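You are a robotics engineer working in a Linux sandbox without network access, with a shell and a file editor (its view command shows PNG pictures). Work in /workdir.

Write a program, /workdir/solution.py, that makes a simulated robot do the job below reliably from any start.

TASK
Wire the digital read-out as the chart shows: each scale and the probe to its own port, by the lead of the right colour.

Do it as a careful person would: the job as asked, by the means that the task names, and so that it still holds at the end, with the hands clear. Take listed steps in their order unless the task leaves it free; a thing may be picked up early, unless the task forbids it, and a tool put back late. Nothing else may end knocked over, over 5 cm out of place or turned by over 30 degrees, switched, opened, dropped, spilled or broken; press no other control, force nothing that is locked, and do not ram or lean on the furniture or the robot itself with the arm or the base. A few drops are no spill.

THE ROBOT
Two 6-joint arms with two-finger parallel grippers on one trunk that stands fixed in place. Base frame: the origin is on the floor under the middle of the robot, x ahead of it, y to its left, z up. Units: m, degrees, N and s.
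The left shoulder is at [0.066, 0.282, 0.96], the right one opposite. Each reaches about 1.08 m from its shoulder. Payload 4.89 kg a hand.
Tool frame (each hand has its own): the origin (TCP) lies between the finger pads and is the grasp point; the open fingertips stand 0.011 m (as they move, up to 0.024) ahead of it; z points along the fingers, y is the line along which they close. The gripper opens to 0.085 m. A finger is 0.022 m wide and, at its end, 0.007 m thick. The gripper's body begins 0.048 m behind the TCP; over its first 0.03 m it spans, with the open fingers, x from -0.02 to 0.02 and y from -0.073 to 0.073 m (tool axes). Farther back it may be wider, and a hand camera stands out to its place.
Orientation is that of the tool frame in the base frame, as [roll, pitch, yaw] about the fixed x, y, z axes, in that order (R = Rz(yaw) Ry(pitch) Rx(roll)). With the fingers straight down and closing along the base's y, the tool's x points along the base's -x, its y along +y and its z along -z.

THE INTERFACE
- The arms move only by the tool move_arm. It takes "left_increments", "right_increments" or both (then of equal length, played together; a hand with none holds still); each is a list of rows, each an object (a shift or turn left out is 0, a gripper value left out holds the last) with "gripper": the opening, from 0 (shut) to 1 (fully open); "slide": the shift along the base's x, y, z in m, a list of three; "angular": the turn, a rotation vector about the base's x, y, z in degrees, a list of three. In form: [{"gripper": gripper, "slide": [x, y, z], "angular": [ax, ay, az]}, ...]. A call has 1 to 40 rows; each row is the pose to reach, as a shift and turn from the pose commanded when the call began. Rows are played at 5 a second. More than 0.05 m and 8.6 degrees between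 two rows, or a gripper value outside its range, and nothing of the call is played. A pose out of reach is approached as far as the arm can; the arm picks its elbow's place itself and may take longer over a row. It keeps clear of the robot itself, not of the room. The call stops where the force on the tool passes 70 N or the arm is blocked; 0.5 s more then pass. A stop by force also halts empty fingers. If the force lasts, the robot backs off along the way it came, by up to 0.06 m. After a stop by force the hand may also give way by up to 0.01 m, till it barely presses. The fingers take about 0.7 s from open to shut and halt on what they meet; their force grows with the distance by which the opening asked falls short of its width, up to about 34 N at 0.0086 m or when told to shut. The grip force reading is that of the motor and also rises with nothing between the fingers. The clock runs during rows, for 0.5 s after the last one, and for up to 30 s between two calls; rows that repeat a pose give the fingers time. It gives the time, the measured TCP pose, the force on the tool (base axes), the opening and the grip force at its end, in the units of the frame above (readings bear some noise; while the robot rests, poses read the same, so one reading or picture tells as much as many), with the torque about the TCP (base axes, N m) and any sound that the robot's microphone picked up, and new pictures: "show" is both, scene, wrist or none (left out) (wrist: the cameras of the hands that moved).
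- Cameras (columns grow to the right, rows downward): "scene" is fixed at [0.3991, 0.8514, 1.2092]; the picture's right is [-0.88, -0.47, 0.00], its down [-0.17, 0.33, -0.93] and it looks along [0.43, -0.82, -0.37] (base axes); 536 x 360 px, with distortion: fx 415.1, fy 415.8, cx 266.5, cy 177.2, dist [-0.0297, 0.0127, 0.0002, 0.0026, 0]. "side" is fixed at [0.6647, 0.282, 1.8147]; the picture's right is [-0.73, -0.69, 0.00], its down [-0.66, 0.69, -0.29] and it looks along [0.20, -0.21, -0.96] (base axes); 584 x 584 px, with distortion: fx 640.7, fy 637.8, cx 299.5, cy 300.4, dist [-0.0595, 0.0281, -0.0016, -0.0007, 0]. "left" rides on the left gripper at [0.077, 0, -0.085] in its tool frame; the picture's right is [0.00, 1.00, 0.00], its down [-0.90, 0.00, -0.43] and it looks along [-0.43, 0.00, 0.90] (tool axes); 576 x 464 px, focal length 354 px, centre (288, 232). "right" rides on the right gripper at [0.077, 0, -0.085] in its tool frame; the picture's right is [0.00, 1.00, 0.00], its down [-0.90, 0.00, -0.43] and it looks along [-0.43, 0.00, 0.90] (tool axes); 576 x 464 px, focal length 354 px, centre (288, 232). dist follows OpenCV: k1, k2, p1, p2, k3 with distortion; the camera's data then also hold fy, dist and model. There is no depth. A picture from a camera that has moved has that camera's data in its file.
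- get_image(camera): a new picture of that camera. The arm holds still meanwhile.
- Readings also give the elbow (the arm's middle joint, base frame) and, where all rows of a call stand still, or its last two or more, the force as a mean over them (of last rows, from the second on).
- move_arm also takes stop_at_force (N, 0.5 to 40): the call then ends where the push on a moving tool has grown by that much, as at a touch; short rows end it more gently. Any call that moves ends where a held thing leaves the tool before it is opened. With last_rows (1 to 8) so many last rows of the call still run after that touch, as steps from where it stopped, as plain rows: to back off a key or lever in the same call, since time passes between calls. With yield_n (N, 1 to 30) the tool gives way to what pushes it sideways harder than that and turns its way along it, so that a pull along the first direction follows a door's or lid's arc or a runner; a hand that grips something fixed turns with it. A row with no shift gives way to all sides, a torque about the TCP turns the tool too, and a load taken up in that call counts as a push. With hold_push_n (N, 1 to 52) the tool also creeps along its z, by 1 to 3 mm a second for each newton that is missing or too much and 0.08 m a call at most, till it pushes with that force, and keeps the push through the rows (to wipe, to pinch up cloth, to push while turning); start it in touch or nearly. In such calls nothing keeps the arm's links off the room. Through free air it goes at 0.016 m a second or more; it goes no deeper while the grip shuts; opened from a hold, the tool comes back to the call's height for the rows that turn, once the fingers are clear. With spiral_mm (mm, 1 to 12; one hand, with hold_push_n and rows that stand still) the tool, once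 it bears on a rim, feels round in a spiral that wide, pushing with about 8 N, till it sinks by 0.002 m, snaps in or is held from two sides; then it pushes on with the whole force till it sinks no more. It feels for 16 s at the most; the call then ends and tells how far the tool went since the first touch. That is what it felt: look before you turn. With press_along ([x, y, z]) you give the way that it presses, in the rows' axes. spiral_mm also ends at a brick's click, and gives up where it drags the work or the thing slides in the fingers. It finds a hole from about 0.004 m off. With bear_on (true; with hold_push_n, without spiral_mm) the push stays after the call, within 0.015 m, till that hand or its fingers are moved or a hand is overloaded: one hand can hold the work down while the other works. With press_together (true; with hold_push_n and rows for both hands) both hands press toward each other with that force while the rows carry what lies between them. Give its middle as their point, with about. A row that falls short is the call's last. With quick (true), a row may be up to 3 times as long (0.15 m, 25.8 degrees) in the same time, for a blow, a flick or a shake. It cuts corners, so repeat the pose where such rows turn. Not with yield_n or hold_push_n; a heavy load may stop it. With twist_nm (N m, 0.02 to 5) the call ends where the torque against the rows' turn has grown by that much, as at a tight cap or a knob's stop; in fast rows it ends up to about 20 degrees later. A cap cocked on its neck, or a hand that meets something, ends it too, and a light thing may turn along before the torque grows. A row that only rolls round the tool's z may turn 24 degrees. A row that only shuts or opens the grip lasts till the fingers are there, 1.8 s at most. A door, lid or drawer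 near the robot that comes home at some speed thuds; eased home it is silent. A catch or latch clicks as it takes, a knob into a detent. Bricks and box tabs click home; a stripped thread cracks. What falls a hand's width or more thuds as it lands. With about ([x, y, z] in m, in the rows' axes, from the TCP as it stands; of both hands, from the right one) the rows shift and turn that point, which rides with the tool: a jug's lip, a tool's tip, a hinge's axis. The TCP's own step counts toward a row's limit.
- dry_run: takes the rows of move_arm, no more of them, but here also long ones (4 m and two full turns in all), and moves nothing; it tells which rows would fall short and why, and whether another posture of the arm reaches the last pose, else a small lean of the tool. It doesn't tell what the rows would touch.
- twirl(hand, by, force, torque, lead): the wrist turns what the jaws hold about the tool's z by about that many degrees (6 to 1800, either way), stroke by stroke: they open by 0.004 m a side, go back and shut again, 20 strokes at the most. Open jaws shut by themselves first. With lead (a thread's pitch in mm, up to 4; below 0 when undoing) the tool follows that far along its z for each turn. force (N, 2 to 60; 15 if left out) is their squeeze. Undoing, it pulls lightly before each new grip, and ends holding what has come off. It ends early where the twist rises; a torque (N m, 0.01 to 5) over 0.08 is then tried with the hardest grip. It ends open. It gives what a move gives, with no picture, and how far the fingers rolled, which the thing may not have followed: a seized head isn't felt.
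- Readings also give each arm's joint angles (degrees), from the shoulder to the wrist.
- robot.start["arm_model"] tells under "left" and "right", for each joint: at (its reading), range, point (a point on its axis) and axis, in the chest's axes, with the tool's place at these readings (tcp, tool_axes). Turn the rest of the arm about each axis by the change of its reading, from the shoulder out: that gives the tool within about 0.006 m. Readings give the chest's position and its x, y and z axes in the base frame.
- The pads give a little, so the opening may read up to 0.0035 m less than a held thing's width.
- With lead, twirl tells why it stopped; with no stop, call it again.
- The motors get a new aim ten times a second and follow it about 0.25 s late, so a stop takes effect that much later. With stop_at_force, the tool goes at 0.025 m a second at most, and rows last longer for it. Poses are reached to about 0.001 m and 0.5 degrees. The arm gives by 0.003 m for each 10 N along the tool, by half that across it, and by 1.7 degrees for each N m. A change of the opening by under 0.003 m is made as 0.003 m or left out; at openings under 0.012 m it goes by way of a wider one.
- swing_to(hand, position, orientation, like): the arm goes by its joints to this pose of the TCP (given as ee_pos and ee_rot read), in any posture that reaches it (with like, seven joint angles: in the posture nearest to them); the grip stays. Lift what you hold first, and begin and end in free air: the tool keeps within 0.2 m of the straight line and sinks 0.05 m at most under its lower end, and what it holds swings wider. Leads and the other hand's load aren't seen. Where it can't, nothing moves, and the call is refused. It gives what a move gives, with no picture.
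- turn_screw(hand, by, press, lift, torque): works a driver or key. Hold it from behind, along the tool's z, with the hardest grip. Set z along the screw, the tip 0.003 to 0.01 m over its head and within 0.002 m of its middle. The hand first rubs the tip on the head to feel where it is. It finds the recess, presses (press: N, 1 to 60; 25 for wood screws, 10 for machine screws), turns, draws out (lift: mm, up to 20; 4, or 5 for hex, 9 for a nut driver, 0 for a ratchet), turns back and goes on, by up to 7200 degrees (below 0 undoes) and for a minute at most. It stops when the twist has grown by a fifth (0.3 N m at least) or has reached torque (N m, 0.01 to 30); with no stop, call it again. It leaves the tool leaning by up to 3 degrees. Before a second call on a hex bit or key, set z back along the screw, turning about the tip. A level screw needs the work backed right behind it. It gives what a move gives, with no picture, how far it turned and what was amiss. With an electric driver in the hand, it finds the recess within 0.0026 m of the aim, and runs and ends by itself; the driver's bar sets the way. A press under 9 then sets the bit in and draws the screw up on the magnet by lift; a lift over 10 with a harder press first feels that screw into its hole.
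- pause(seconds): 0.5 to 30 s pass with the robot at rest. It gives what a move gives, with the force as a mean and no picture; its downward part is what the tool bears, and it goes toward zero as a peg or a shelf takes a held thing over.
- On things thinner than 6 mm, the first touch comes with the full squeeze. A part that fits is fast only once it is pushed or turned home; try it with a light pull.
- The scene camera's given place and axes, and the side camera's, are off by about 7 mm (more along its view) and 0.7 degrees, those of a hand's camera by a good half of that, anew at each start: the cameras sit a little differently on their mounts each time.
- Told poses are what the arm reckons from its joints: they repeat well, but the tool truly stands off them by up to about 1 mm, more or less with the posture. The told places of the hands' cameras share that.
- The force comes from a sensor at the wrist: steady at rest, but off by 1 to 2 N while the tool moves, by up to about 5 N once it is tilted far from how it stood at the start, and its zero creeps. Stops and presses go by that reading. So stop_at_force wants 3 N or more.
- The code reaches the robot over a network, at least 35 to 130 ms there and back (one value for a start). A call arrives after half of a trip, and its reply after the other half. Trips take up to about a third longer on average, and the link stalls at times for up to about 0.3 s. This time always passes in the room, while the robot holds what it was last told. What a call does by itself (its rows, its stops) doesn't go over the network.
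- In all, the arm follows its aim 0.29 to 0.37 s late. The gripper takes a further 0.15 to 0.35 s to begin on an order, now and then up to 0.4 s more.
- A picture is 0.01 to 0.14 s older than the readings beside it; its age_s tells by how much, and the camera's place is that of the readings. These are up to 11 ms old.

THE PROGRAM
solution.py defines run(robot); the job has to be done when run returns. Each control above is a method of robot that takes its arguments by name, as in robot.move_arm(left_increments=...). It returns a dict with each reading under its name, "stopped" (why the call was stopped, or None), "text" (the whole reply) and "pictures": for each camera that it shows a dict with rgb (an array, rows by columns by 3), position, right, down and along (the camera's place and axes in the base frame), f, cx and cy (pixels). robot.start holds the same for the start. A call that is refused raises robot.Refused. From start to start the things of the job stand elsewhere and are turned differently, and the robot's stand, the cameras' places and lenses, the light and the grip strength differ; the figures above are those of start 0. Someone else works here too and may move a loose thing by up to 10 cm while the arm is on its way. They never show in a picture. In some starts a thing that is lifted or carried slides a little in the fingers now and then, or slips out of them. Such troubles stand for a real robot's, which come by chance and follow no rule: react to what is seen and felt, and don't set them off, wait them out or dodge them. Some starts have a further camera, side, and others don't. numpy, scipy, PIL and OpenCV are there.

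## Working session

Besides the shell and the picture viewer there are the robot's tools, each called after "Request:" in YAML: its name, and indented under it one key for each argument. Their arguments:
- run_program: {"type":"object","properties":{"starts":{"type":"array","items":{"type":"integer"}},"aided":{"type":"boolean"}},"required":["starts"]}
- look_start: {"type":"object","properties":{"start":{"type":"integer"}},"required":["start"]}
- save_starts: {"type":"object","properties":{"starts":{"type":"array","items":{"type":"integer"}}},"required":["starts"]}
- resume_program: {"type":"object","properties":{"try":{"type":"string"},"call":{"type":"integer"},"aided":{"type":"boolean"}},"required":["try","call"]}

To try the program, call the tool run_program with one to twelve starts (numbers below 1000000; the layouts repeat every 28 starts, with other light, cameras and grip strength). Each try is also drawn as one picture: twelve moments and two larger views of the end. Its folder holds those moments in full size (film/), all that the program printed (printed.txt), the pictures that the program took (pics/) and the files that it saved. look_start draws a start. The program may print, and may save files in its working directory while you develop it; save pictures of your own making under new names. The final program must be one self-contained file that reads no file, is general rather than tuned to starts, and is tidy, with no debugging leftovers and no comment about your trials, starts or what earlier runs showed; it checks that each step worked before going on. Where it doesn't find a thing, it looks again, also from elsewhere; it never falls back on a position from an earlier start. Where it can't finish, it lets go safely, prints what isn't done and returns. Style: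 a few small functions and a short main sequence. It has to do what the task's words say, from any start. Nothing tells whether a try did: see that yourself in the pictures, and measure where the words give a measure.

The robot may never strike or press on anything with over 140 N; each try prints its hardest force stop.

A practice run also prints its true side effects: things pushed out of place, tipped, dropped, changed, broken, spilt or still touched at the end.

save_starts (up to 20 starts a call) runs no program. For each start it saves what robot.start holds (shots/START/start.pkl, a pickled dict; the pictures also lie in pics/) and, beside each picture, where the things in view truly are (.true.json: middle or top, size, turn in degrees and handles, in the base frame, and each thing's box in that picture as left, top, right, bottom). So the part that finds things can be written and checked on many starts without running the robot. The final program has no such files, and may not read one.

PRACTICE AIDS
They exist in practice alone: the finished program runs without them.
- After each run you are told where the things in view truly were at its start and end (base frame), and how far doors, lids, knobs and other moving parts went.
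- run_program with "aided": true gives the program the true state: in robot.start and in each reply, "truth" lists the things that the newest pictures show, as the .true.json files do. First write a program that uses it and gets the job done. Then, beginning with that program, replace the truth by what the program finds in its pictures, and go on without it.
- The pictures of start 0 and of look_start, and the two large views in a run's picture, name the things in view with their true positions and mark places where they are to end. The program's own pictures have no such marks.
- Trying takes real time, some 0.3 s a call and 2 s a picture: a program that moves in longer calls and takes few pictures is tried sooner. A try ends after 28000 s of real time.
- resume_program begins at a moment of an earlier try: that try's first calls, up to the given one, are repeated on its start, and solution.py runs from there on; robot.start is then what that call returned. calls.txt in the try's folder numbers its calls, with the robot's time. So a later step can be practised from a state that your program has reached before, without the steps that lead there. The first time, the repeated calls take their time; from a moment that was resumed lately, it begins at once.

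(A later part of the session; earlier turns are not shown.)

View /workdir/tmp/a.png

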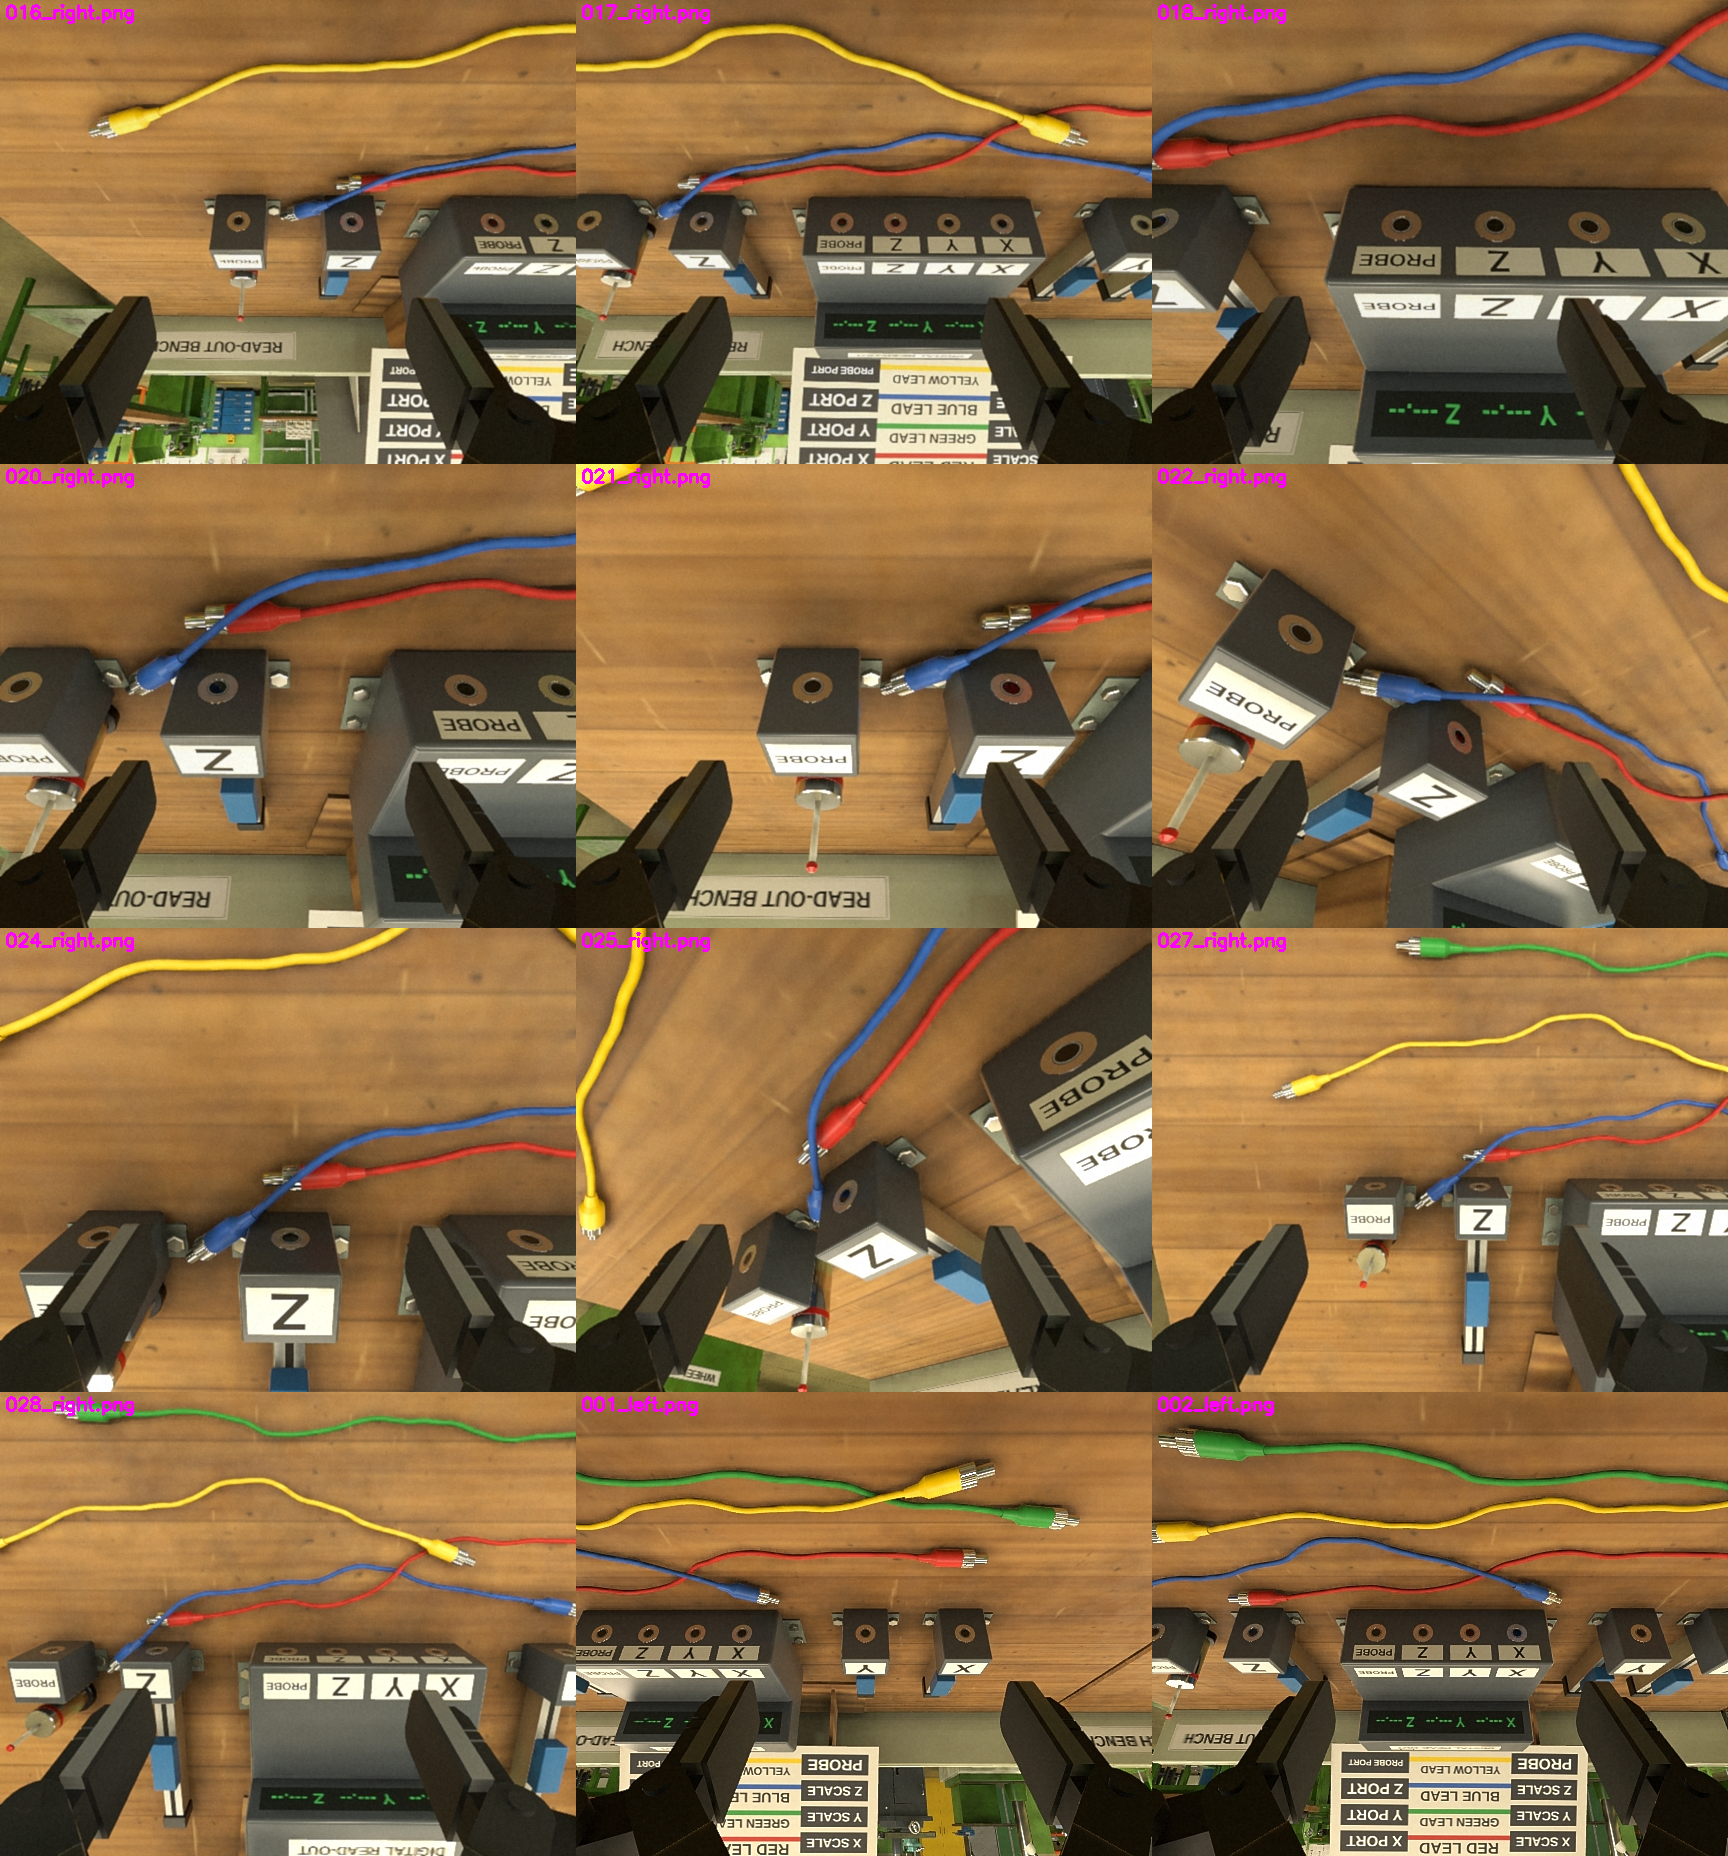

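```bash
cd /workdir; cat > tmp/sock.py <<'E'
import numpy as np, cv2, pickle, sys, time
from scipy.spatial.transform import Rotation
from scipy.optimize import least_squares
np.set_printoptions(precision=4, suppress=True, linewidth=200)
X, Y, Z = np.eye(3)
RING, HOLE = 0.011, 0.0046

class View:
    def __init__(self, pic, mount=np.zeros(6)):
        self.pic, self.rgb = pic, np.asarray(pic['rgb'], np.float32)
        self.f, self.c = pic['f'], np.array([pic['cx'], pic['cy']]) - 0.5
        self.told = Rotation.from_matrix(np.column_stack([pic['right'], pic['down'], pic['along']])).as_matrix()
        self.remount(mount)
    def remount(self, mount):
        self.eye = self.pic['position'] + self.told @ mount[:3]
        self.axes = self.told @ Rotation.from_rotvec(mount[3:]).as_matrix()
    def pixel(self, p):
        q = (p - self.eye) @ self.axes
        return self.c + self.f * q[..., :2] / np.maximum(q[..., 2:], 1e-6)
    def hit(self, px, point, normal):
        d = np.insert((px - self.c) / self.f, 2, 1, axis=-1) @ self.axes.T
        return self.eye + d * (((point - self.eye) @ normal) / (d @ normal))[..., None]
    def sample(self, p, image=None):
        return cv2.remap(self.rgb if image is None else image, self.pixel(p).astype(np.float32), None, cv2.INTER_LINEAR)

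def grid(origin, u, us, v, vs):
    return origin + us[None, :, None] * u + vs[:, None, None] * v

def heading(a): return np.array([np.cos(a), np.sin(a), 0.])

def ring_scores(view, points):
    r = np.hypot(*np.mgrid[-15:16, -15:16]) * 0.001
    shape = cv2.GaussianBlur(np.where(r < HOLE, -0.4, r < RING).astype(np.float32), (0, 0), 0.7)
    flat = view.sample(points, np.log(cv2.GaussianBlur(view.rgb, (0, 0), 0.7).max(2) + 20))
    return np.pad(cv2.matchTemplate(flat, shape, cv2.TM_CCOEFF_NORMED), 15)

def find_rings(view):
    best = []
    for x in np.arange(0.74, 1.04, 0.005):
        pts = grid(x * X, Y, view.eye[1] + np.arange(-0.35, 0.35, 0.001), Z, np.arange(0.66, 0.88, 0.001))
        s = ring_scores(view, pts)
        for i, j in zip(*np.nonzero((s > 0.55) & (s == cv2.dilate(s, np.ones((9, 9)))))):
            best.append((s[i, j], pts[i, j]))
    out = []
    for s, p in sorted(best, key=lambda b: -b[0]):
        if all(np.linalg.norm(view.pixel(p) - view.pixel(q)) > 12 for _, q in out):
            out.append((s, p))
    return out

if __name__ == '__main__':
  for st in (0, 6, 12, 18):
    log = pickle.load(open(f'/workdir/runs/004_start{st}/log.pkl', 'rb'))
    for k, (h, o) in enumerate(log):
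        if k % 10 < 2:
            t = time.time()
            r = find_rings(View(o['pictures'][h]))
            print(st, h, k, f'{time.time()-t:.1f}s', ' '.join(f'{s:.2f}:{p[0]:.3f},{p[1]:.3f},{p[2]:.3f}' for s, p in sorted(r, key=lambda b: -b[1][1])))
E
python3 tmp/sock.py
```

```text
0 left 0 1.6s 1.00:0.870,0.635,0.835 1.00:0.880,0.635,0.771 1.00:0.915,0.632,0.841 1.00:0.915,0.632,0.861 0.82:0.825,0.630,0.686 1.00:0.870,0.627,0.823 0.62:0.900,0.624,0.832 0.87:0.825,0.623,0.738 0.87:0.840,0.623,0.731 1.00:0.825,0.620,0.710 0.93:0.835,0.617,0.793 1.00:0.825,0.616,0.728 1.00:0.870,0.616,0.801 1.00:0.870,0.615,0.814 1.00:0.870,0.615,0.835 1.00:0.845,0.611,0.770 1.00:0.850,0.608,0.800 1.00:0.870,0.605,0.830 1.00:0.795,0.603,0.732 1.00:0.790,0.601,0.718 0.62:0.845,0.595,0.862 1.00:0.820,0.591,0.772 1.00:0.780,0.590,0.707 1.00:0.770,0.587,0.698 0.62:0.845,0.581,0.860 0.92:0.745,0.551,0.799 1.00:0.740,0.550,0.756 0.82:0.740,0.550,0.828 1.00:0.745,0.548,0.785 1.00:0.755,0.548,0.781 1.00:0.760,0.548,0.810 1.00:0.770,0.548,0.798 1.00:0.740,0.547,0.770 0.90:0.750,0.547,0.821 0.88:0.765,0.546,0.864 1.00:0.745,0.541,0.798 0.95:0.765,0.541,0.854 0.82:0.755,0.538,0.835 0.67:0.740,0.538,0.814 0.82:0.765,0.537,0.863 0.62:0.745,0.534,0.843 1.00:0.765,0.529,0.854 0.82:0.755,0.522,0.835 1.00:0.745,0.520,0.833 0.82:0.740,0.511,0.857 0.97:0.870,0.397,0.785 0.95:0.875,0.296,0.783 0.56:0.965,0.248,0.767 0.86:0.905,0.156,0.767 0.59:0.970,0.145,0.761 0.60:0.970,0.113,0.761 0.87:0.905,0.103,0.767 0.58:0.965,0.085,0.764 0.87:0.900,0.054,0.770 0.57:0.965,0.054,0.764 1.00:0.795,0.050,0.822 1.00:0.795,0.050,0.836 1.00:0.795,0.050,0.854 0.58:0.820,0.036,0.827 0.87:0.815,0.035,0.838 1.00:0.815,0.034,0.857 1.00:0.800,0.029,0.847 0.99:0.800,0.029,0.838 0.98:0.800,0.029,0.827 0.94:0.800,0.029,0.856 0.82:0.800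,0.029,0.784 0.82:0.800,0.029,0.797 0.82:0.800,0.029,0.809 0.87:0.830,0.028,0.862 0.58:0.830,0.028,0.845 0.60:0.970,0.020,0.762 0.87:0.905,-0.003,0.768 1.00:0.875,-0.006,0.822 0.87:0.875,-0.006,0.839 0.87:0.890,-0.012,0.864 0.59:0.970,-0.012,0.762 0.58:0.890,-0.012,0.847 0.56:0.955,-0.030,0.769
0 left 1 1.4s 0.93:0.900,0.415,0.836 0.58:0.860,0.415,0.735 0.58:0.830,0.412,0.718 1.00:0.905,0.406,0.847 1.00:0.875,0.405,0.804 0.82:0.880,0.405,0.824 0.82:0.880,0.405,0.851 0.82:0.875,0.403,0.792 0.82:0.905,0.402,0.864 0.87:0.830,0.399,0.746 1.00:0.815,0.396,0.702 1.00:0.800,0.395,0.745 1.00:0.850,0.393,0.771 0.93:0.875,0.393,0.819 0.91:0.820,0.393,0.719 1.00:0.805,0.391,0.760 1.00:0.800,0.387,0.729 1.00:0.805,0.385,0.751 1.00:0.820,0.385,0.742 1.00:0.780,0.381,0.701 1.00:0.785,0.371,0.711 1.00:0.770,0.370,0.692 0.58:0.760,0.367,0.676 1.00:0.780,0.331,0.858 0.72:0.790,0.331,0.857 0.55:0.765,0.331,0.853 0.94:0.750,0.330,0.817 0.87:0.745,0.330,0.778 1.00:0.745,0.327,0.766 0.82:0.785,0.327,0.830 0.72:0.775,0.327,0.850 0.62:0.780,0.325,0.822 0.87:0.750,0.321,0.827 1.00:0.750,0.319,0.819 0.82:0.745,0.318,0.855 0.62:0.740,0.311,0.842 1.00:0.745,0.308,0.855 0.87:0.750,0.306,0.817 0.82:0.745,0.304,0.842 1.00:0.765,0.303,0.857 0.87:0.750,0.302,0.830 0.93:0.745,0.296,0.842 0.77:0.740,0.292,0.858 1.00:0.745,0.289,0.858 0.96:0.875,0.281,0.782 0.60:0.960,0.188,0.765 0.88:0.905,0.160,0.766 0.60:0.965,0.157,0.763 0.58:0.965,0.127,0.763 0.89:0.900,0.106,0.769 0.58:0.965,0.096,0.763 0.58:0.965,0.065,0.763 0.88:0.900,0.054,0.769 0.57:0.980,0.032,0.756 0.87:0.905,0.001,0.767 0.55:0.985,-0.035,0.754 0.96:0.880,-0.123,0.781 1.00:0.795,-0.173,0.855 0.87:0.795,-0.173,0.810 0.92:0.790,-0.178,0.854 0.82:0.790,-0.178,0.792 0.67:0.790,-0.178,0.832 1.00:0.815,-0.185,0.857 0.87:0.810,-0.185,0.822 0.87:0.815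,-0.185,0.832 0.87:0.815,-0.185,0.843 0.80:0.825,-0.191,0.864 0.82:0.830,-0.210,0.856 0.58:0.855,-0.210,0.820 0.87:0.875,-0.225,0.840 0.58:0.875,-0.225,0.862 0.87:0.890,-0.228,0.849 0.87:0.885,-0.229,0.826
0 right 10 1.2s 0.82:0.895,0.035,0.799 1.00:0.845,0.034,0.736 0.87:0.845,0.034,0.718 0.82:0.840,0.034,0.696 1.00:0.880,0.033,0.790 0.82:0.880,0.033,0.776 0.62:0.885,0.032,0.843 0.62:0.900,0.025,0.863 0.87:0.845,0.021,0.735 1.00:0.810,0.016,0.701 0.87:0.805,0.015,0.737 0.87:0.810,0.014,0.750 0.67:0.885,0.010,0.835 1.00:0.795,0.009,0.677 1.00:0.790,0.002,0.700 1.00:0.805,0.000,0.737 0.73:0.785,-0.002,0.722 1.00:0.785,-0.005,0.736 0.72:0.770,-0.010,0.713 0.62:0.760,-0.016,0.707 0.58:0.755,-0.020,0.678 0.82:0.765,-0.047,0.829 0.72:0.760,-0.047,0.843 0.62:0.800,-0.048,0.860 0.93:0.760,-0.049,0.821 0.85:0.755,-0.049,0.813 1.00:0.800,-0.051,0.852 0.68:0.765,-0.056,0.858 0.73:0.755,-0.061,0.813 1.00:0.770,-0.062,0.824 1.00:0.765,-0.066,0.814 0.82:0.765,-0.066,0.862 1.00:0.765,-0.073,0.837 0.82:0.765,-0.073,0.848 0.82:0.745,-0.076,0.851 1.00:0.750,-0.079,0.849 1.00:0.745,-0.081,0.830 0.88:0.745,-0.089,0.864 0.93:0.875,-0.140,0.785 0.96:0.880,-0.242,0.782 1.00:0.745,-0.509,0.846 1.00:0.740,-0.510,0.827 1.00:0.740,-0.510,0.838 0.87:0.740,-0.510,0.852 0.58:0.740,-0.517,0.812 0.58:0.740,-0.517,0.858 1.00:0.800,-0.552,0.856 1.00:0.810,-0.557,0.837 1.00:0.810,-0.557,0.862 0.87:0.810,-0.564,0.823 0.87:0.830,-0.567,0.852 0.58:0.830,-0.567,0.841 1.00:0.810,-0.572,0.834 1.00:0.810,-0.572,0.860 0.99:0.810,-0.572,0.844 0.82:0.810,-0.572,0.802 0.87:0.850,-0.585,0.864 1.00:0.885,-0.609,0.846
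0 right 11 1.3s 1.00:0.835,0.255,0.737 0.82:0.890,0.253,0.857 0.82:0.925,0.251,0.860 0.58:0.825,0.247,0.730 0.87:0.860,0.245,0.756 1.00:0.890,0.244,0.849 0.87:0.820,0.242,0.771 0.62:0.885,0.242,0.808 0.93:0.835,0.238,0.786 0.80:0.870,0.238,0.802 1.00:0.820,0.237,0.703 1.00:0.890,0.237,0.840 0.93:0.845,0.236,0.806 0.82:0.865,0.236,0.785 0.60:0.975,0.236,0.761 0.95:0.835,0.232,0.742 0.87:0.800,0.231,0.742 1.00:0.820,0.229,0.734 1.00:0.800,0.227,0.714 0.90:0.890,0.227,0.857 1.00:0.800,0.225,0.728 1.00:0.785,0.222,0.682 0.82:0.790,0.222,0.701 1.00:0.820,0.218,0.771 0.60:0.965,0.196,0.766 0.58:0.745,0.194,0.677 1.00:0.740,0.172,0.768 0.93:0.765,0.172,0.838 0.75:0.755,0.172,0.835 0.98:0.765,0.170,0.820 0.87:0.740,0.170,0.744 0.62:0.795,0.170,0.859 0.68:0.760,0.169,0.854 1.00:0.765,0.168,0.830 0.87:0.900,0.167,0.771 1.00:0.740,0.164,0.763 0.98:0.765,0.162,0.844 0.82:0.795,0.159,0.857 0.58:0.955,0.159,0.770 0.57:0.740,0.159,0.855 1.00:0.765,0.158,0.820 1.00:0.755,0.156,0.815 0.62:0.740,0.151,0.855 1.00:0.765,0.150,0.837 0.82:0.740,0.150,0.834 0.82:0.760,0.150,0.858 1.00:0.760,0.142,0.833 0.98:0.755,0.131,0.861 0.58:0.955,0.129,0.770 0.86:0.900,0.114,0.771 0.58:0.960,0.101,0.768 0.59:0.970,0.073,0.763 0.87:0.900,0.061,0.771 0.57:0.975,0.010,0.761 0.87:0.900,0.009,0.771 0.93:0.875,-0.125,0.785 0.97:0.880,-0.229,0.782 0.87:0.740,-0.292,0.832 0.58:0.740,-0.292,0.823 0.58:0.740,-0.292,0.858 0.58:0.740,-0.297,0.812 0.58:0.740,-0.297,0.839 0.74:0.790,-0.329,0.842 0.58:0.790,-0.333,0.800 0.87:0.825,-0.349,0.835 0.98:0.800,-0.353,0.854 0.82:0.800,-0.353,0.810 0.80:0.800,-0.353,0.820 0.61:0.800,-0.353,0.843 1.00:0.830,-0.359,0.853 1.00:0.830,-0.359,0.863 1.00:0.865,-0.384,0.807 0.73:0.880,-0.388,0.831 0.58:0.880,-0.388,0.852 0.58:0.885,-0.395,0.862 0.82:0.870,-0.397,0.826 0.82:0.870,-0.397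,0.862
6 left 0 1.3s 1.00:0.920,0.632,0.862 0.82:0.895,0.632,0.850 0.62:0.890,0.632,0.862 1.00:0.875,0.627,0.803 1.00:0.880,0.626,0.791 0.87:0.830,0.623,0.763 0.87:0.860,0.623,0.760 0.82:0.855,0.623,0.807 1.00:0.895,0.619,0.850 1.00:0.835,0.615,0.737 0.82:0.845,0.615,0.823 0.95:0.825,0.613,0.730 1.00:0.815,0.609,0.723 1.00:0.790,0.606,0.706 1.00:0.790,0.604,0.687 1.00:0.790,0.603,0.739 1.00:0.830,0.602,0.765 1.00:0.790,0.601,0.723 1.00:0.790,0.595,0.705 0.87:0.770,0.592,0.678 0.93:0.770,0.591,0.696 0.87:0.785,0.583,0.728 1.00:0.795,0.553,0.820 1.00:0.740,0.550,0.744 1.00:0.770,0.550,0.816 0.77:0.745,0.550,0.836 0.85:0.760,0.549,0.830 1.00:0.770,0.548,0.828 0.82:0.795,0.548,0.856 0.82:0.775,0.543,0.821 0.62:0.795,0.542,0.851 1.00:0.750,0.541,0.809 1.00:0.755,0.539,0.802 0.72:0.745,0.539,0.857 0.82:0.775,0.538,0.837 1.00:0.750,0.536,0.795 0.62:0.795,0.536,0.861 1.00:0.745,0.535,0.826 1.00:0.755,0.529,0.847 0.82:0.740,0.529,0.850 0.62:0.745,0.529,0.857 0.93:0.745,0.519,0.860 1.00:0.740,0.510,0.832 0.60:1.015,0.332,0.728 0.96:0.830,0.307,0.776 0.59:0.995,0.288,0.738 0.57:1.040,0.249,0.702 0.87:0.825,0.201,0.779 0.58:0.975,0.141,0.747 0.87:0.740,0.093,0.841 0.87:0.740,0.093,0.856 0.88:0.835,0.061,0.772 1.00:0.790,0.055,0.863 0.80:0.790,0.055,0.839 0.87:0.805,0.042,0.815 0.87:0.815,0.040,0.841 0.58:0.815,0.040,0.827 1.00:0.820,0.038,0.859 1.00:0.790,0.033,0.861 0.82:0.790,0.033,0.768 0.82:0.790,0.033,0.787 0.87:0.820,0.032,0.847 0.62:0.895,0.027,0.763 0.95:0.830,0.024,0.863 0.58:0.860,0.010,0.833 0.95:0.890,-0.008,0.843 1.00:0.890,-0.010,0.857 0.58:0.880,-0.011,0.863
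6 left 1 1.3s 1.00:0.835,0.415,0.700 1.00:0.870,0.415,0.808 0.98:0.870,0.415,0.796 1.00:0.885,0.411,0.858 0.62:0.905,0.411,0.823 1.00:0.890,0.407,0.806 1.00:0.870,0.403,0.807 1.00:0.805,0.396,0.769 1.00:0.820,0.396,0.756 1.00:0.820,0.396,0.769 0.82:0.865,0.395,0.795 1.00:0.805,0.394,0.686 0.87:0.805,0.394,0.739 0.85:0.885,0.391,0.858 0.73:0.795,0.387,0.716 1.00:0.820,0.381,0.756 1.00:0.780,0.379,0.706 1.00:0.795,0.373,0.721 1.00:0.805,0.370,0.745 1.00:0.770,0.369,0.698 0.82:0.760,0.362,0.687 0.98:0.775,0.331,0.836 0.57:0.740,0.331,0.825 1.00:0.775,0.328,0.804 0.80:0.745,0.328,0.831 1.00:0.800,0.327,0.851 1.00:0.750,0.326,0.799 0.77:0.740,0.323,0.825 0.57:0.745,0.322,0.844 1.00:0.775,0.319,0.820 1.00:0.760,0.314,0.822 1.00:0.775,0.314,0.832 0.62:0.740,0.314,0.855 1.00:0.745,0.313,0.833 0.82:0.745,0.313,0.844 0.62:0.740,0.309,0.864 0.82:0.740,0.300,0.845 0.94:0.825,0.297,0.780 0.82:0.740,0.297,0.861 0.88:0.740,0.291,0.845 0.56:0.990,0.263,0.741 0.94:0.825,0.192,0.780 0.55:1.025,0.142,0.741 0.56:0.780,0.115,0.764 0.61:0.900,0.072,0.761 0.61:1.020,0.072,0.735 0.92:0.840,0.060,0.770 0.62:0.900,0.039,0.761 0.58:1.040,0.024,0.725 0.59:0.885,0.012,0.769 0.93:0.835,0.009,0.773 0.59:0.900,-0.024,0.761 0.94:0.835,-0.043,0.773 0.61:0.895,-0.053,0.764 0.60:0.895,-0.085,0.764 0.93:0.835,-0.095,0.773 0.87:0.745,-0.133,0.834 0.87:0.745,-0.133,0.856 0.87:0.745,-0.136,0.816 0.58:0.745,-0.136,0.862 0.57:0.880,-0.138,0.772 1.00:0.810,-0.189,0.836 0.87:0.810,-0.189,0.822 1.00:0.805,-0.194,0.861 0.95:0.825,-0.194,0.859 0.88:0.805,-0.194,0.850 0.87:0.825,-0.194,0.848 0.82:0.805,-0.194,0.810 0.82:0.830,-0.210,0.781 0.82:0.830,-0.210,0.848 1.00:0.870,-0.230,0.804 1.00:0.870,-0.230,0.822 0.82:0.870,-0.235,0.857 0.58:0.895,-0.235,0.842 0.82:0.870,-0.242,0.864
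6 right 10 1.3s 1.00:0.890,0.035,0.797 0.82:0.890,0.033,0.784 1.00:0.880,0.031,0.773 0.82:0.910,0.030,0.853 0.87:0.850,0.026,0.731 0.62:0.855,0.014,0.817 1.00:0.805,0.010,0.748 0.87:0.810,0.010,0.760 0.87:0.810,0.010,0.772 1.00:0.795,0.008,0.681 1.00:0.810,0.008,0.720 1.00:0.805,0.003,0.707 0.62:0.860,-0.001,0.858 0.98:0.810,-0.006,0.766 0.95:0.805,-0.009,0.748 0.60:0.905,-0.013,0.771 0.58:0.750,-0.026,0.682 0.93:0.755,-0.048,0.839 0.84:0.845,-0.048,0.778 0.82:0.755,-0.048,0.828 0.62:0.755,-0.048,0.847 1.00:0.740,-0.049,0.739 0.87:0.740,-0.049,0.726 1.00:0.745,-0.050,0.747 0.87:0.755,-0.050,0.775 0.91:0.775,-0.051,0.863 1.00:0.770,-0.053,0.827 0.56:0.890,-0.054,0.779 1.00:0.745,-0.055,0.771 1.00:0.745,-0.056,0.761 1.00:0.755,-0.057,0.823 0.85:0.775,-0.057,0.852 1.00:0.775,-0.060,0.862 0.88:0.745,-0.060,0.822 1.00:0.765,-0.065,0.841 0.82:0.755,-0.065,0.818 1.00:0.755,-0.066,0.842 1.00:0.765,-0.069,0.829 1.00:0.775,-0.071,0.863 1.00:0.765,-0.075,0.839 0.59:0.905,-0.076,0.771 1.00:0.765,-0.077,0.848 0.82:0.775,-0.079,0.861 0.82:0.740,-0.082,0.858 1.00:0.745,-0.087,0.827 0.90:0.845,-0.100,0.778 0.56:1.000,-0.233,0.749 0.55:0.965,-0.240,0.798 0.92:0.830,-0.241,0.787 0.97:0.830,-0.345,0.786 0.55:1.020,-0.393,0.739 0.82:0.795,-0.532,0.864 0.96:0.785,-0.551,0.849 0.87:0.785,-0.551,0.821 1.00:0.785,-0.553,0.808 1.00:0.810,-0.559,0.845 1.00:0.785,-0.562,0.813 1.00:0.800,-0.562,0.830 0.92:0.785,-0.562,0.849 0.87:0.805,-0.562,0.820 0.82:0.785,-0.562,0.772 0.82:0.785,-0.562,0.792 0.76:0.785,-0.562,0.835 0.75:0.785,-0.562,0.859 0.58:0.805,-0.562,0.809 1.00:0.815,-0.566,0.856 0.87:0.820,-0.570,0.826 0.97:0.810,-0.576,0.862 0.87:0.835,-0.584,0.862 0.98:0.870,-0.605,0.819 0.58:0.870,-0.605,0.850 0.58:0.870,-0.605,0.864 0.82:0.885,-0.632,0.863
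6 right 11 1.3s 1.00:0.925,0.255,0.840 0.82:0.900,0.254,0.800 0.87:0.860,0.252,0.769 0.62:0.890,0.252,0.818 0.87:0.870,0.250,0.779 1.00:0.900,0.247,0.816 1.00:0.870,0.243,0.831 1.00:0.875,0.242,0.795 0.82:0.885,0.238,0.863 0.77:0.895,0.236,0.857 0.62:0.840,0.236,0.807 0.72:0.850,0.234,0.824 1.00:0.800,0.232,0.694 0.62:0.800,0.231,0.680 1.00:0.830,0.229,0.740 0.87:0.810,0.229,0.768 1.00:0.845,0.228,0.767 1.00:0.820,0.224,0.732 0.87:0.830,0.220,0.760 1.00:0.805,0.219,0.719 0.73:0.780,0.218,0.719 1.00:0.775,0.211,0.693 0.82:0.765,0.203,0.687 0.58:0.745,0.173,0.804 1.00:0.745,0.171,0.778 0.93:0.770,0.171,0.823 1.00:0.770,0.169,0.796 1.00:0.745,0.168,0.790 0.62:0.745,0.168,0.846 0.77:0.745,0.167,0.829 1.00:0.765,0.165,0.851 0.83:0.765,0.165,0.836 1.00:0.770,0.164,0.812 0.87:0.760,0.163,0.791 0.57:0.750,0.163,0.823 1.00:0.780,0.161,0.845 1.00:0.745,0.160,0.774 1.00:0.745,0.157,0.786 1.00:0.745,0.157,0.799 1.00:0.765,0.155,0.855 1.00:0.765,0.151,0.837 0.82:0.780,0.149,0.853 0.82:0.745,0.148,0.828 0.62:0.740,0.148,0.840 0.82:0.765,0.143,0.845 0.62:0.740,0.143,0.854 0.59:0.910,0.101,0.769 0.60:0.905,0.066,0.771 0.88:0.845,0.055,0.778 0.58:0.895,0.032,0.776 0.89:0.855,0.006,0.772 0.58:0.900,0.003,0.773 0.59:0.910,-0.026,0.768 0.89:0.855,-0.048,0.772 0.56:1.025,-0.057,0.747 0.58:0.905,-0.059,0.770 0.57:1.040,-0.089,0.740 0.55:0.895,-0.089,0.775 0.91:0.845,-0.101,0.777 0.57:0.895,-0.121,0.775 0.57:1.040,-0.137,0.739 0.92:0.830,-0.230,0.786 0.87:0.740,-0.289,0.830 1.00:0.800,-0.332,0.828 1.00:0.800,-0.332,0.842 1.00:0.805,-0.340,0.852 1.00:0.825,-0.358,0.857 0.87:0.840,-0.361,0.859 0.58:0.840,-0.361,0.839 0.82:0.825,-0.370,0.785 0.82:0.825,-0.370,0.797 0.82:0.825,-0.370,0.814 0.82:0.825,-0.370,0.829 0.82:0.825,-0.370,0.848 1.00:0.880,-0.383,0.845 0.87:0.880,-0.383,0.856 0.58:0.900,-0.394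,0.864
12 left 0 1.2s 1.00:0.875,0.634,0.776 1.00:0.875,0.627,0.840 0.82:0.875,0.627,0.851 0.87:0.850,0.625,0.736 0.87:0.810,0.619,0.756 0.87:0.860,0.619,0.769 0.73:0.810,0.617,0.726 1.00:0.815,0.616,0.707 1.00:0.825,0.616,0.720 1.00:0.865,0.615,0.801 1.00:0.810,0.614,0.746 1.00:0.875,0.611,0.850 0.93:0.875,0.609,0.834 1.00:0.790,0.605,0.678 1.00:0.810,0.600,0.746 1.00:0.795,0.598,0.709 0.67:0.775,0.592,0.734 0.82:0.765,0.583,0.689 1.00:0.785,0.553,0.803 0.57:0.750,0.551,0.838 0.57:0.745,0.547,0.854 0.72:0.750,0.546,0.821 0.87:0.740,0.545,0.746 1.00:0.740,0.544,0.759 0.57:0.755,0.544,0.846 0.87:0.760,0.543,0.801 0.67:0.750,0.543,0.854 1.00:0.750,0.541,0.838 0.98:0.760,0.537,0.849 1.00:0.750,0.534,0.822 1.00:0.750,0.533,0.838 1.00:0.750,0.525,0.820 0.82:0.765,0.524,0.854 1.00:0.750,0.513,0.850 0.93:0.740,0.512,0.851 1.00:0.740,0.511,0.837 1.00:0.740,0.506,0.846 0.92:0.825,0.211,0.784 0.97:0.820,0.109,0.787 0.64:0.750,0.063,0.771 1.00:0.785,0.057,0.858 0.58:0.780,0.053,0.848 1.00:0.805,0.047,0.834 1.00:0.805,0.047,0.845 1.00:0.805,0.047,0.862 0.58:0.830,0.029,0.846 0.58:0.830,0.029,0.863 0.58:0.855,0.011,0.826 0.87:0.890,-0.013,0.840 0.87:0.890,-0.013,0.854 0.58:0.890,-0.013,0.827 0.82:0.865,-0.016,0.775 0.82:0.865,-0.016,0.791 0.82:0.865,-0.016,0.859
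12 left 1 1.3s 0.62:0.920,0.415,0.838 0.58:0.865,0.415,0.741 1.00:0.890,0.411,0.805 1.00:0.880,0.406,0.790 1.00:0.890,0.406,0.829 0.82:0.910,0.400,0.858 1.00:0.835,0.396,0.736 0.87:0.855,0.390,0.789 1.00:0.805,0.386,0.705 0.95:0.795,0.384,0.721 1.00:0.810,0.381,0.731 0.69:0.785,0.375,0.750 0.93:0.775,0.369,0.706 0.58:0.785,0.369,0.767 0.87:0.765,0.368,0.679 0.58:0.785,0.361,0.759 1.00:0.785,0.332,0.851 0.82:0.740,0.332,0.727 0.75:0.760,0.326,0.839 0.59:0.755,0.326,0.861 0.58:0.780,0.326,0.810 1.00:0.790,0.325,0.848 0.95:0.760,0.325,0.829 0.82:0.770,0.324,0.832 0.77:0.745,0.324,0.844 1.00:0.770,0.323,0.841 1.00:0.785,0.323,0.835 0.82:0.745,0.323,0.857 1.00:0.755,0.322,0.807 0.93:0.760,0.321,0.859 1.00:0.755,0.319,0.798 0.82:0.745,0.319,0.839 1.00:0.745,0.314,0.857 0.62:0.775,0.313,0.863 0.87:0.755,0.310,0.807 1.00:0.760,0.305,0.837 0.82:0.745,0.305,0.857 0.95:0.830,0.204,0.780 0.57:0.970,0.122,0.756 0.97:0.825,0.096,0.783 0.56:0.985,0.082,0.749 0.87:0.835,-0.039,0.777 0.60:0.890,-0.047,0.771 0.60:0.890,-0.078,0.771 0.89:0.835,-0.091,0.777 0.59:0.890,-0.108,0.771 0.58:0.750,-0.138,0.824 0.58:0.890,-0.140,0.771 0.88:0.835,-0.143,0.776 0.95:0.795,-0.166,0.839 0.60:0.890,-0.170,0.771 1.00:0.810,-0.172,0.844 1.00:0.785,-0.178,0.847 0.89:0.785,-0.178,0.834 0.84:0.785,-0.178,0.863 0.82:0.785,-0.178,0.779 0.66:0.785,-0.178,0.821 0.87:0.820,-0.180,0.850 1.00:0.810,-0.181,0.846 1.00:0.810,-0.181,0.856 0.58:0.840,-0.196,0.856 0.73:0.835,-0.199,0.862 0.59:0.890,-0.201,0.771 0.82:0.825,-0.206,0.786 0.82:0.825,-0.206,0.805 0.82:0.830,-0.208,0.855 1.00:0.885,-0.227,0.835 1.00:0.885,-0.227,0.861 1.00:0.890,-0.228,0.848
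12 right 10 1.3s 0.72:0.900,0.035,0.829 0.82:0.885,0.034,0.813 1.00:0.885,0.033,0.791 0.82:0.910,0.031,0.861 0.87:0.850,0.030,0.719 1.00:0.885,0.027,0.805 0.87:0.870,0.026,0.777 0.62:0.860,0.024,0.839 0.82:0.905,0.022,0.848 0.87:0.845,0.020,0.739 0.87:0.860,0.018,0.767 0.62:0.910,0.017,0.864 1.00:0.805,0.014,0.743 0.87:0.805,0.013,0.759 1.00:0.800,0.011,0.680 1.00:0.805,0.011,0.695 1.00:0.805,0.010,0.732 1.00:0.810,0.009,0.708 0.95:0.835,0.005,0.772 0.61:0.910,0.005,0.757 1.00:0.810,-0.004,0.735 1.00:0.805,-0.008,0.758 0.82:0.765,-0.019,0.690 0.58:0.745,-0.029,0.682 0.59:0.905,-0.030,0.760 0.85:0.850,-0.032,0.765 0.82:0.790,-0.047,0.853 1.00:0.740,-0.049,0.774 0.75:0.775,-0.050,0.848 1.00:0.775,-0.051,0.840 1.00:0.790,-0.051,0.846 1.00:0.740,-0.055,0.749 0.72:0.770,-0.056,0.864 0.62:0.745,-0.058,0.859 1.00:0.740,-0.060,0.770 0.59:0.905,-0.062,0.760 0.62:0.740,-0.064,0.846 0.87:0.760,-0.069,0.825 0.82:0.755,-0.071,0.838 0.62:0.740,-0.072,0.858 0.82:0.745,-0.073,0.851 0.82:0.745,-0.075,0.861 1.00:0.755,-0.082,0.841 0.89:0.845,-0.089,0.769 0.72:0.745,-0.093,0.858 0.62:0.895,-0.099,0.766 0.60:0.905,-0.125,0.761 0.91:0.845,-0.141,0.769 0.57:0.900,-0.157,0.764 0.56:1.040,-0.158,0.728 0.58:0.900,-0.189,0.764 0.92:0.845,-0.193,0.770 0.58:1.005,-0.321,0.738 0.97:0.830,-0.328,0.781 0.57:1.005,-0.362,0.738 0.98:0.835,-0.433,0.779 0.58:0.740,-0.519,0.817 0.58:0.740,-0.519,0.853 0.58:0.740,-0.519,0.861 0.96:0.795,-0.551,0.851 0.87:0.795,-0.551,0.819 1.00:0.795,-0.552,0.839 1.00:0.795,-0.552,0.861 1.00:0.790,-0.558,0.808 1.00:0.790,-0.558,0.845 0.87:0.790,-0.558,0.794 1.00:0.790,-0.561,0.835 1.00:0.815,-0.564,0.863 1.00:0.790,-0.567,0.810 1.00:0.790,-0.567,0.821 1.00:0.790,-0.567,0.845 1.00:0.790,-0.567,0.861 0.82:0.790,-0.567,0.773 1.00:0.815,-0.581,0.863 0.82:0.815,-0.581,0.811 0.58:0.840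,-0.581,0.848 0.82:0.850,-0.604,0.803 0.82:0.850,-0.604,0.860 1.00:0.880,-0.608,0.832 0.87:0.880,-0.608,0.851 0.87:0.865,-0.609,0.820 0.87:0.890,-0.612,0.862
12 right 11 1.3s 1.00:0.935,0.255,0.860 0.98:0.900,0.254,0.855 0.62:0.890,0.253,0.828 0.87:0.865,0.250,0.780 0.58:0.875,0.248,0.771 0.87:0.840,0.247,0.740 0.82:0.835,0.243,0.710 0.87:0.855,0.238,0.766 1.00:0.875,0.237,0.809 1.00:0.840,0.236,0.736 1.00:0.840,0.236,0.764 0.87:0.805,0.235,0.729 1.00:0.840,0.231,0.754 1.00:0.820,0.228,0.735 1.00:0.795,0.226,0.715 1.00:0.805,0.220,0.714 1.00:0.780,0.213,0.710 0.82:0.780,0.211,0.698 0.62:0.855,0.205,0.843 0.58:0.750,0.195,0.680 0.82:0.775,0.173,0.863 1.00:0.760,0.171,0.785 0.86:0.785,0.171,0.864 1.00:0.785,0.170,0.853 0.82:0.740,0.170,0.724 0.57:0.755,0.170,0.860 1.00:0.760,0.169,0.773 1.00:0.775,0.168,0.858 0.62:0.740,0.167,0.859 0.82:0.785,0.163,0.862 0.82:0.755,0.161,0.851 1.00:0.785,0.160,0.849 1.00:0.785,0.158,0.834 0.67:0.755,0.158,0.860 0.73:0.740,0.155,0.849 0.62:0.740,0.153,0.859 1.00:0.760,0.151,0.853 0.87:0.740,0.150,0.826 0.58:0.740,0.150,0.837 1.00:0.785,0.149,0.860 1.00:0.760,0.143,0.853 0.87:0.740,0.141,0.849 1.00:0.740,0.138,0.826 1.00:0.740,0.138,0.837 1.00:0.740,0.133,0.849 0.98:0.740,0.127,0.841 0.97:0.820,0.085,0.786 0.55:1.035,0.008,0.731 0.62:0.905,-0.012,0.762 0.90:0.850,-0.036,0.768 0.58:1.025,-0.037,0.736 0.61:0.915,-0.043,0.757 0.58:0.910,-0.074,0.760 0.90:0.845,-0.088,0.771 0.59:0.910,-0.106,0.760 0.60:0.905,-0.136,0.763 0.89:0.850,-0.141,0.769 0.56:1.035,-0.149,0.733 0.59:0.900,-0.166,0.766 0.91:0.845,-0.191,0.772 0.58:0.910,-0.232,0.761 0.87:0.745,-0.288,0.843 0.87:0.745,-0.288,0.858 0.58:0.750,-0.298,0.822 0.58:0.750,-0.298,0.846 0.97:0.835,-0.316,0.780 1.00:0.795,-0.328,0.827 1.00:0.795,-0.328,0.841 1.00:0.795,-0.328,0.857 1.00:0.810,-0.334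,0.848 1.00:0.800,-0.337,0.863 1.00:0.815,-0.338,0.858 0.87:0.840,-0.360,0.861 0.58:0.860,-0.367,0.847 1.00:0.870,-0.388,0.813 0.87:0.890,-0.388,0.864 1.00:0.880,-0.389,0.826 0.73:0.890,-0.389,0.851 0.82:0.860,-0.392,0.853
18 left 0 1.3s 1.00:0.870,0.635,0.762 0.82:0.900,0.633,0.861 0.72:0.870,0.630,0.857 0.62:0.845,0.629,0.827 0.87:0.840,0.622,0.733 0.82:0.890,0.622,0.814 1.00:0.900,0.618,0.845 1.00:0.900,0.618,0.861 0.72:0.860,0.616,0.845 0.82:0.870,0.615,0.857 1.00:0.800,0.612,0.683 1.00:0.800,0.612,0.699 1.00:0.820,0.610,0.733 1.00:0.855,0.610,0.814 0.82:0.870,0.608,0.851 0.72:0.850,0.608,0.830 1.00:0.835,0.607,0.764 1.00:0.800,0.602,0.715 1.00:0.785,0.601,0.756 0.93:0.775,0.595,0.708 0.95:0.785,0.593,0.738 0.87:0.770,0.593,0.676 1.00:0.795,0.590,0.737 1.00:0.770,0.554,0.831 0.87:0.740,0.554,0.729 1.00:0.755,0.551,0.785 1.00:0.755,0.551,0.800 0.82:0.800,0.551,0.832 0.88:0.785,0.550,0.864 1.00:0.790,0.549,0.827 0.64:0.760,0.548,0.848 1.00:0.755,0.546,0.812 1.00:0.755,0.542,0.795 1.00:0.795,0.542,0.863 1.00:0.760,0.539,0.848 0.62:0.740,0.536,0.824 0.87:0.755,0.535,0.809 0.82:0.740,0.534,0.834 0.62:0.785,0.533,0.856 1.00:0.760,0.525,0.848 1.00:0.750,0.522,0.828 1.00:0.740,0.519,0.834 1.00:0.750,0.519,0.840 1.00:0.745,0.515,0.863 0.97:0.880,0.409,0.779 0.97:0.870,0.303,0.784 0.91:0.890,0.168,0.773 0.62:0.970,0.153,0.759 0.62:0.970,0.120,0.759 0.93:0.890,0.117,0.773 0.60:0.965,0.092,0.761 1.00:0.740,0.089,0.820 0.87:0.740,0.089,0.839 0.87:0.745,0.089,0.827 0.58:0.740,0.089,0.852 0.58:0.740,0.089,0.860 0.92:0.890,0.066,0.773 0.60:0.970,0.057,0.759 0.87:0.790,0.047,0.845 0.65:0.790,0.047,0.861 0.58:0.790,0.047,0.817 1.00:0.790,0.045,0.830 0.87:0.815,0.039,0.838 0.87:0.815,0.039,0.854 1.00:0.820,0.029,0.861 0.61:0.970,0.026,0.759 0.91:0.890,0.015,0.773 0.82:0.830,0.010,0.784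 0.82:0.830,0.010,0.861 0.87:0.870,-0.006,0.829 0.61:0.970,-0.006,0.759 1.00:0.890,-0.009,0.856 0.73:0.890,-0.009,0.840 0.87:0.870,-0.012,0.800 0.58:0.870,-0.012,0.857 0.82:0.875,-0.026,0.861
18 left 1 1.3s 1.00:0.870,0.415,0.770 0.93:0.910,0.415,0.838 0.62:0.885,0.415,0.780 0.58:0.870,0.415,0.754 1.00:0.845,0.414,0.744 1.00:0.885,0.411,0.826 0.82:0.885,0.411,0.851 0.62:0.890,0.410,0.803 0.87:0.830,0.403,0.718 0.87:0.830,0.403,0.734 0.82:0.880,0.403,0.841 0.82:0.890,0.403,0.825 0.82:0.895,0.403,0.854 0.82:0.910,0.402,0.849 1.00:0.815,0.397,0.699 0.87:0.810,0.394,0.725 1.00:0.800,0.393,0.676 1.00:0.820,0.392,0.771 1.00:0.830,0.389,0.740 1.00:0.795,0.387,0.712 1.00:0.800,0.386,0.695 0.66:0.785,0.382,0.729 0.58:0.785,0.381,0.757 0.73:0.785,0.377,0.745 0.87:0.775,0.375,0.680 0.73:0.820,0.371,0.767 0.58:0.750,0.355,0.682 1.00:0.785,0.333,0.842 0.62:0.750,0.333,0.831 1.00:0.740,0.331,0.740 1.00:0.750,0.331,0.821 0.96:0.760,0.330,0.834 0.89:0.760,0.330,0.849 1.00:0.740,0.325,0.754 0.93:0.765,0.325,0.823 0.72:0.745,0.325,0.861 0.72:0.780,0.320,0.834 1.00:0.745,0.319,0.817 1.00:0.765,0.319,0.835 0.57:0.745,0.318,0.860 1.00:0.745,0.316,0.795 1.00:0.745,0.316,0.808 1.00:0.765,0.315,0.823 0.82:0.745,0.303,0.849 0.82:0.745,0.302,0.860 1.00:0.765,0.298,0.851 0.93:0.760,0.298,0.863 1.00:0.745,0.296,0.825 0.97:0.880,0.295,0.779 0.61:0.965,0.200,0.762 0.61:0.965,0.168,0.762 0.86:0.895,0.167,0.770 0.59:0.960,0.136,0.764 0.91:0.890,0.114,0.773 0.59:0.960,0.105,0.764 0.60:0.960,0.075,0.764 0.93:0.895,0.062,0.770 0.60:0.960,0.043,0.764 0.93:0.895,0.010,0.770 0.56:0.975,-0.024,0.757 0.95:0.875,-0.114,0.781 0.87:0.740,-0.130,0.859 0.73:0.740,-0.130,0.828 0.58:0.740,-0.130,0.845 0.58:0.755,-0.136,0.860 0.82:0.760,-0.167,0.766 1.00:0.800,-0.171,0.845 0.65:0.795,-0.172,0.853 1.00:0.790,-0.173,0.807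 0.84:0.790,-0.173,0.819 0.95:0.795,-0.177,0.828 0.87:0.810,-0.178,0.829 1.00:0.820,-0.186,0.864 1.00:0.795,-0.196,0.802 0.92:0.795,-0.196,0.853 0.72:0.795,-0.196,0.862 0.65:0.795,-0.196,0.837 1.00:0.870,-0.226,0.830 0.87:0.870,-0.226,0.843 1.00:0.885,-0.227,0.840 0.87:0.885,-0.230,0.853 0.58:0.875,-0.231,0.861
18 right 10 1.2s 0.82:0.890,0.034,0.791 0.87:0.820,0.025,0.725 1.00:0.865,0.024,0.766 0.62:0.875,0.018,0.844 1.00:0.820,0.016,0.719 0.70:0.860,0.016,0.787 1.00:0.815,0.015,0.698 1.00:0.820,0.006,0.736 1.00:0.775,-0.007,0.693 1.00:0.775,-0.007,0.710 0.87:0.770,-0.009,0.678 0.82:0.775,-0.019,0.712 1.00:0.785,-0.048,0.802 1.00:0.785,-0.048,0.861 1.00:0.740,-0.050,0.771 1.00:0.740,-0.050,0.781 0.89:0.755,-0.051,0.835 0.87:0.765,-0.051,0.788 0.62:0.815,-0.051,0.860 0.72:0.770,-0.052,0.822 0.69:0.745,-0.052,0.804 1.00:0.740,-0.054,0.760 1.00:0.755,-0.054,0.807 1.00:0.755,-0.058,0.819 0.82:0.785,-0.058,0.861 1.00:0.740,-0.063,0.780 1.00:0.755,-0.063,0.835 1.00:0.760,-0.063,0.816 0.72:0.760,-0.063,0.864 0.93:0.785,-0.064,0.853 1.00:0.760,-0.067,0.848 1.00:0.755,-0.072,0.807 0.82:0.760,-0.076,0.856 1.00:0.755,-0.079,0.835 1.00:0.750,-0.080,0.844 0.98:0.760,-0.083,0.848 0.95:0.865,-0.148,0.789 0.96:0.860,-0.252,0.792 0.87:0.740,-0.511,0.857 0.58:0.740,-0.511,0.837 0.58:0.740,-0.511,0.846 0.58:0.740,-0.520,0.818 0.58:0.740,-0.520,0.832 0.58:0.740,-0.520,0.848 0.82:0.745,-0.535,0.862 1.00:0.785,-0.544,0.830 1.00:0.785,-0.544,0.840 0.62:0.780,-0.544,0.820 1.00:0.805,-0.558,0.841 1.00:0.805,-0.558,0.860 1.00:0.810,-0.569,0.844 1.00:0.820,-0.577,0.862 0.87:0.840,-0.584,0.862 0.82:0.825,-0.590,0.781 0.87:0.865,-0.607,0.829 1.00:0.885,-0.608,0.841 0.58:0.885,-0.608,0.857 0.58:0.885,-0.613,0.828 0.82:0.870,-0.617,0.793
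18 right 11 1.3s 1.00:0.830,0.255,0.700 0.98:0.865,0.254,0.799 0.67:0.905,0.254,0.864 0.82:0.870,0.252,0.838 0.82:0.885,0.252,0.797 0.82:0.845,0.251,0.802 1.00:0.865,0.247,0.786 1.00:0.875,0.242,0.789 0.87:0.835,0.242,0.721 0.62:0.900,0.241,0.842 0.87:0.810,0.239,0.761 0.87:0.820,0.239,0.778 0.82:0.905,0.238,0.855 0.72:0.875,0.236,0.849 0.59:0.970,0.232,0.762 1.00:0.805,0.227,0.704 0.67:0.875,0.227,0.838 0.67:0.875,0.226,0.860 0.93:0.795,0.225,0.689 0.80:0.820,0.224,0.771 1.00:0.785,0.223,0.682 1.00:0.810,0.210,0.767 0.87:0.765,0.209,0.676 0.59:0.960,0.192,0.767 0.58:0.740,0.190,0.681 0.82:0.785,0.173,0.850 0.87:0.745,0.172,0.754 1.00:0.795,0.170,0.844 0.57:0.750,0.170,0.859 0.94:0.760,0.168,0.830 0.72:0.745,0.165,0.824 1.00:0.740,0.158,0.773 1.00:0.795,0.158,0.857 0.87:0.740,0.158,0.787 0.58:0.955,0.158,0.769 0.84:0.885,0.156,0.777 0.87:0.740,0.154,0.798 0.62:0.750,0.153,0.859 0.87:0.740,0.146,0.793 1.00:0.740,0.144,0.821 0.82:0.740,0.143,0.855 0.72:0.740,0.135,0.835 1.00:0.740,0.131,0.851 1.00:0.740,0.125,0.842 0.58:0.945,0.121,0.774 0.87:0.880,0.101,0.780 0.59:0.955,0.095,0.770 0.59:0.940,0.058,0.777 0.89:0.880,0.050,0.780 0.58:0.960,0.000,0.768 0.89:0.875,-0.003,0.783 0.95:0.855,-0.132,0.795 0.95:0.875,-0.242,0.785 0.87:0.745,-0.295,0.849 1.00:0.795,-0.330,0.843 0.87:0.800,-0.333,0.829 1.00:0.815,-0.344,0.860 0.87:0.810,-0.348,0.847 0.58:0.810,-0.348,0.812 0.58:0.835,-0.357,0.848 0.87:0.835,-0.363,0.863 0.82:0.820,-0.366,0.794 0.82:0.820,-0.366,0.819 0.82:0.820,-0.366,0.851 0.62:0.820,-0.366,0.862 0.58:0.845,-0.369,0.818 0.87:0.880,-0.388,0.850 0.87:0.880,-0.389,0.829 0.58:0.880,-0.389,0.862 0.58:0.870,-0.394,0.822
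```

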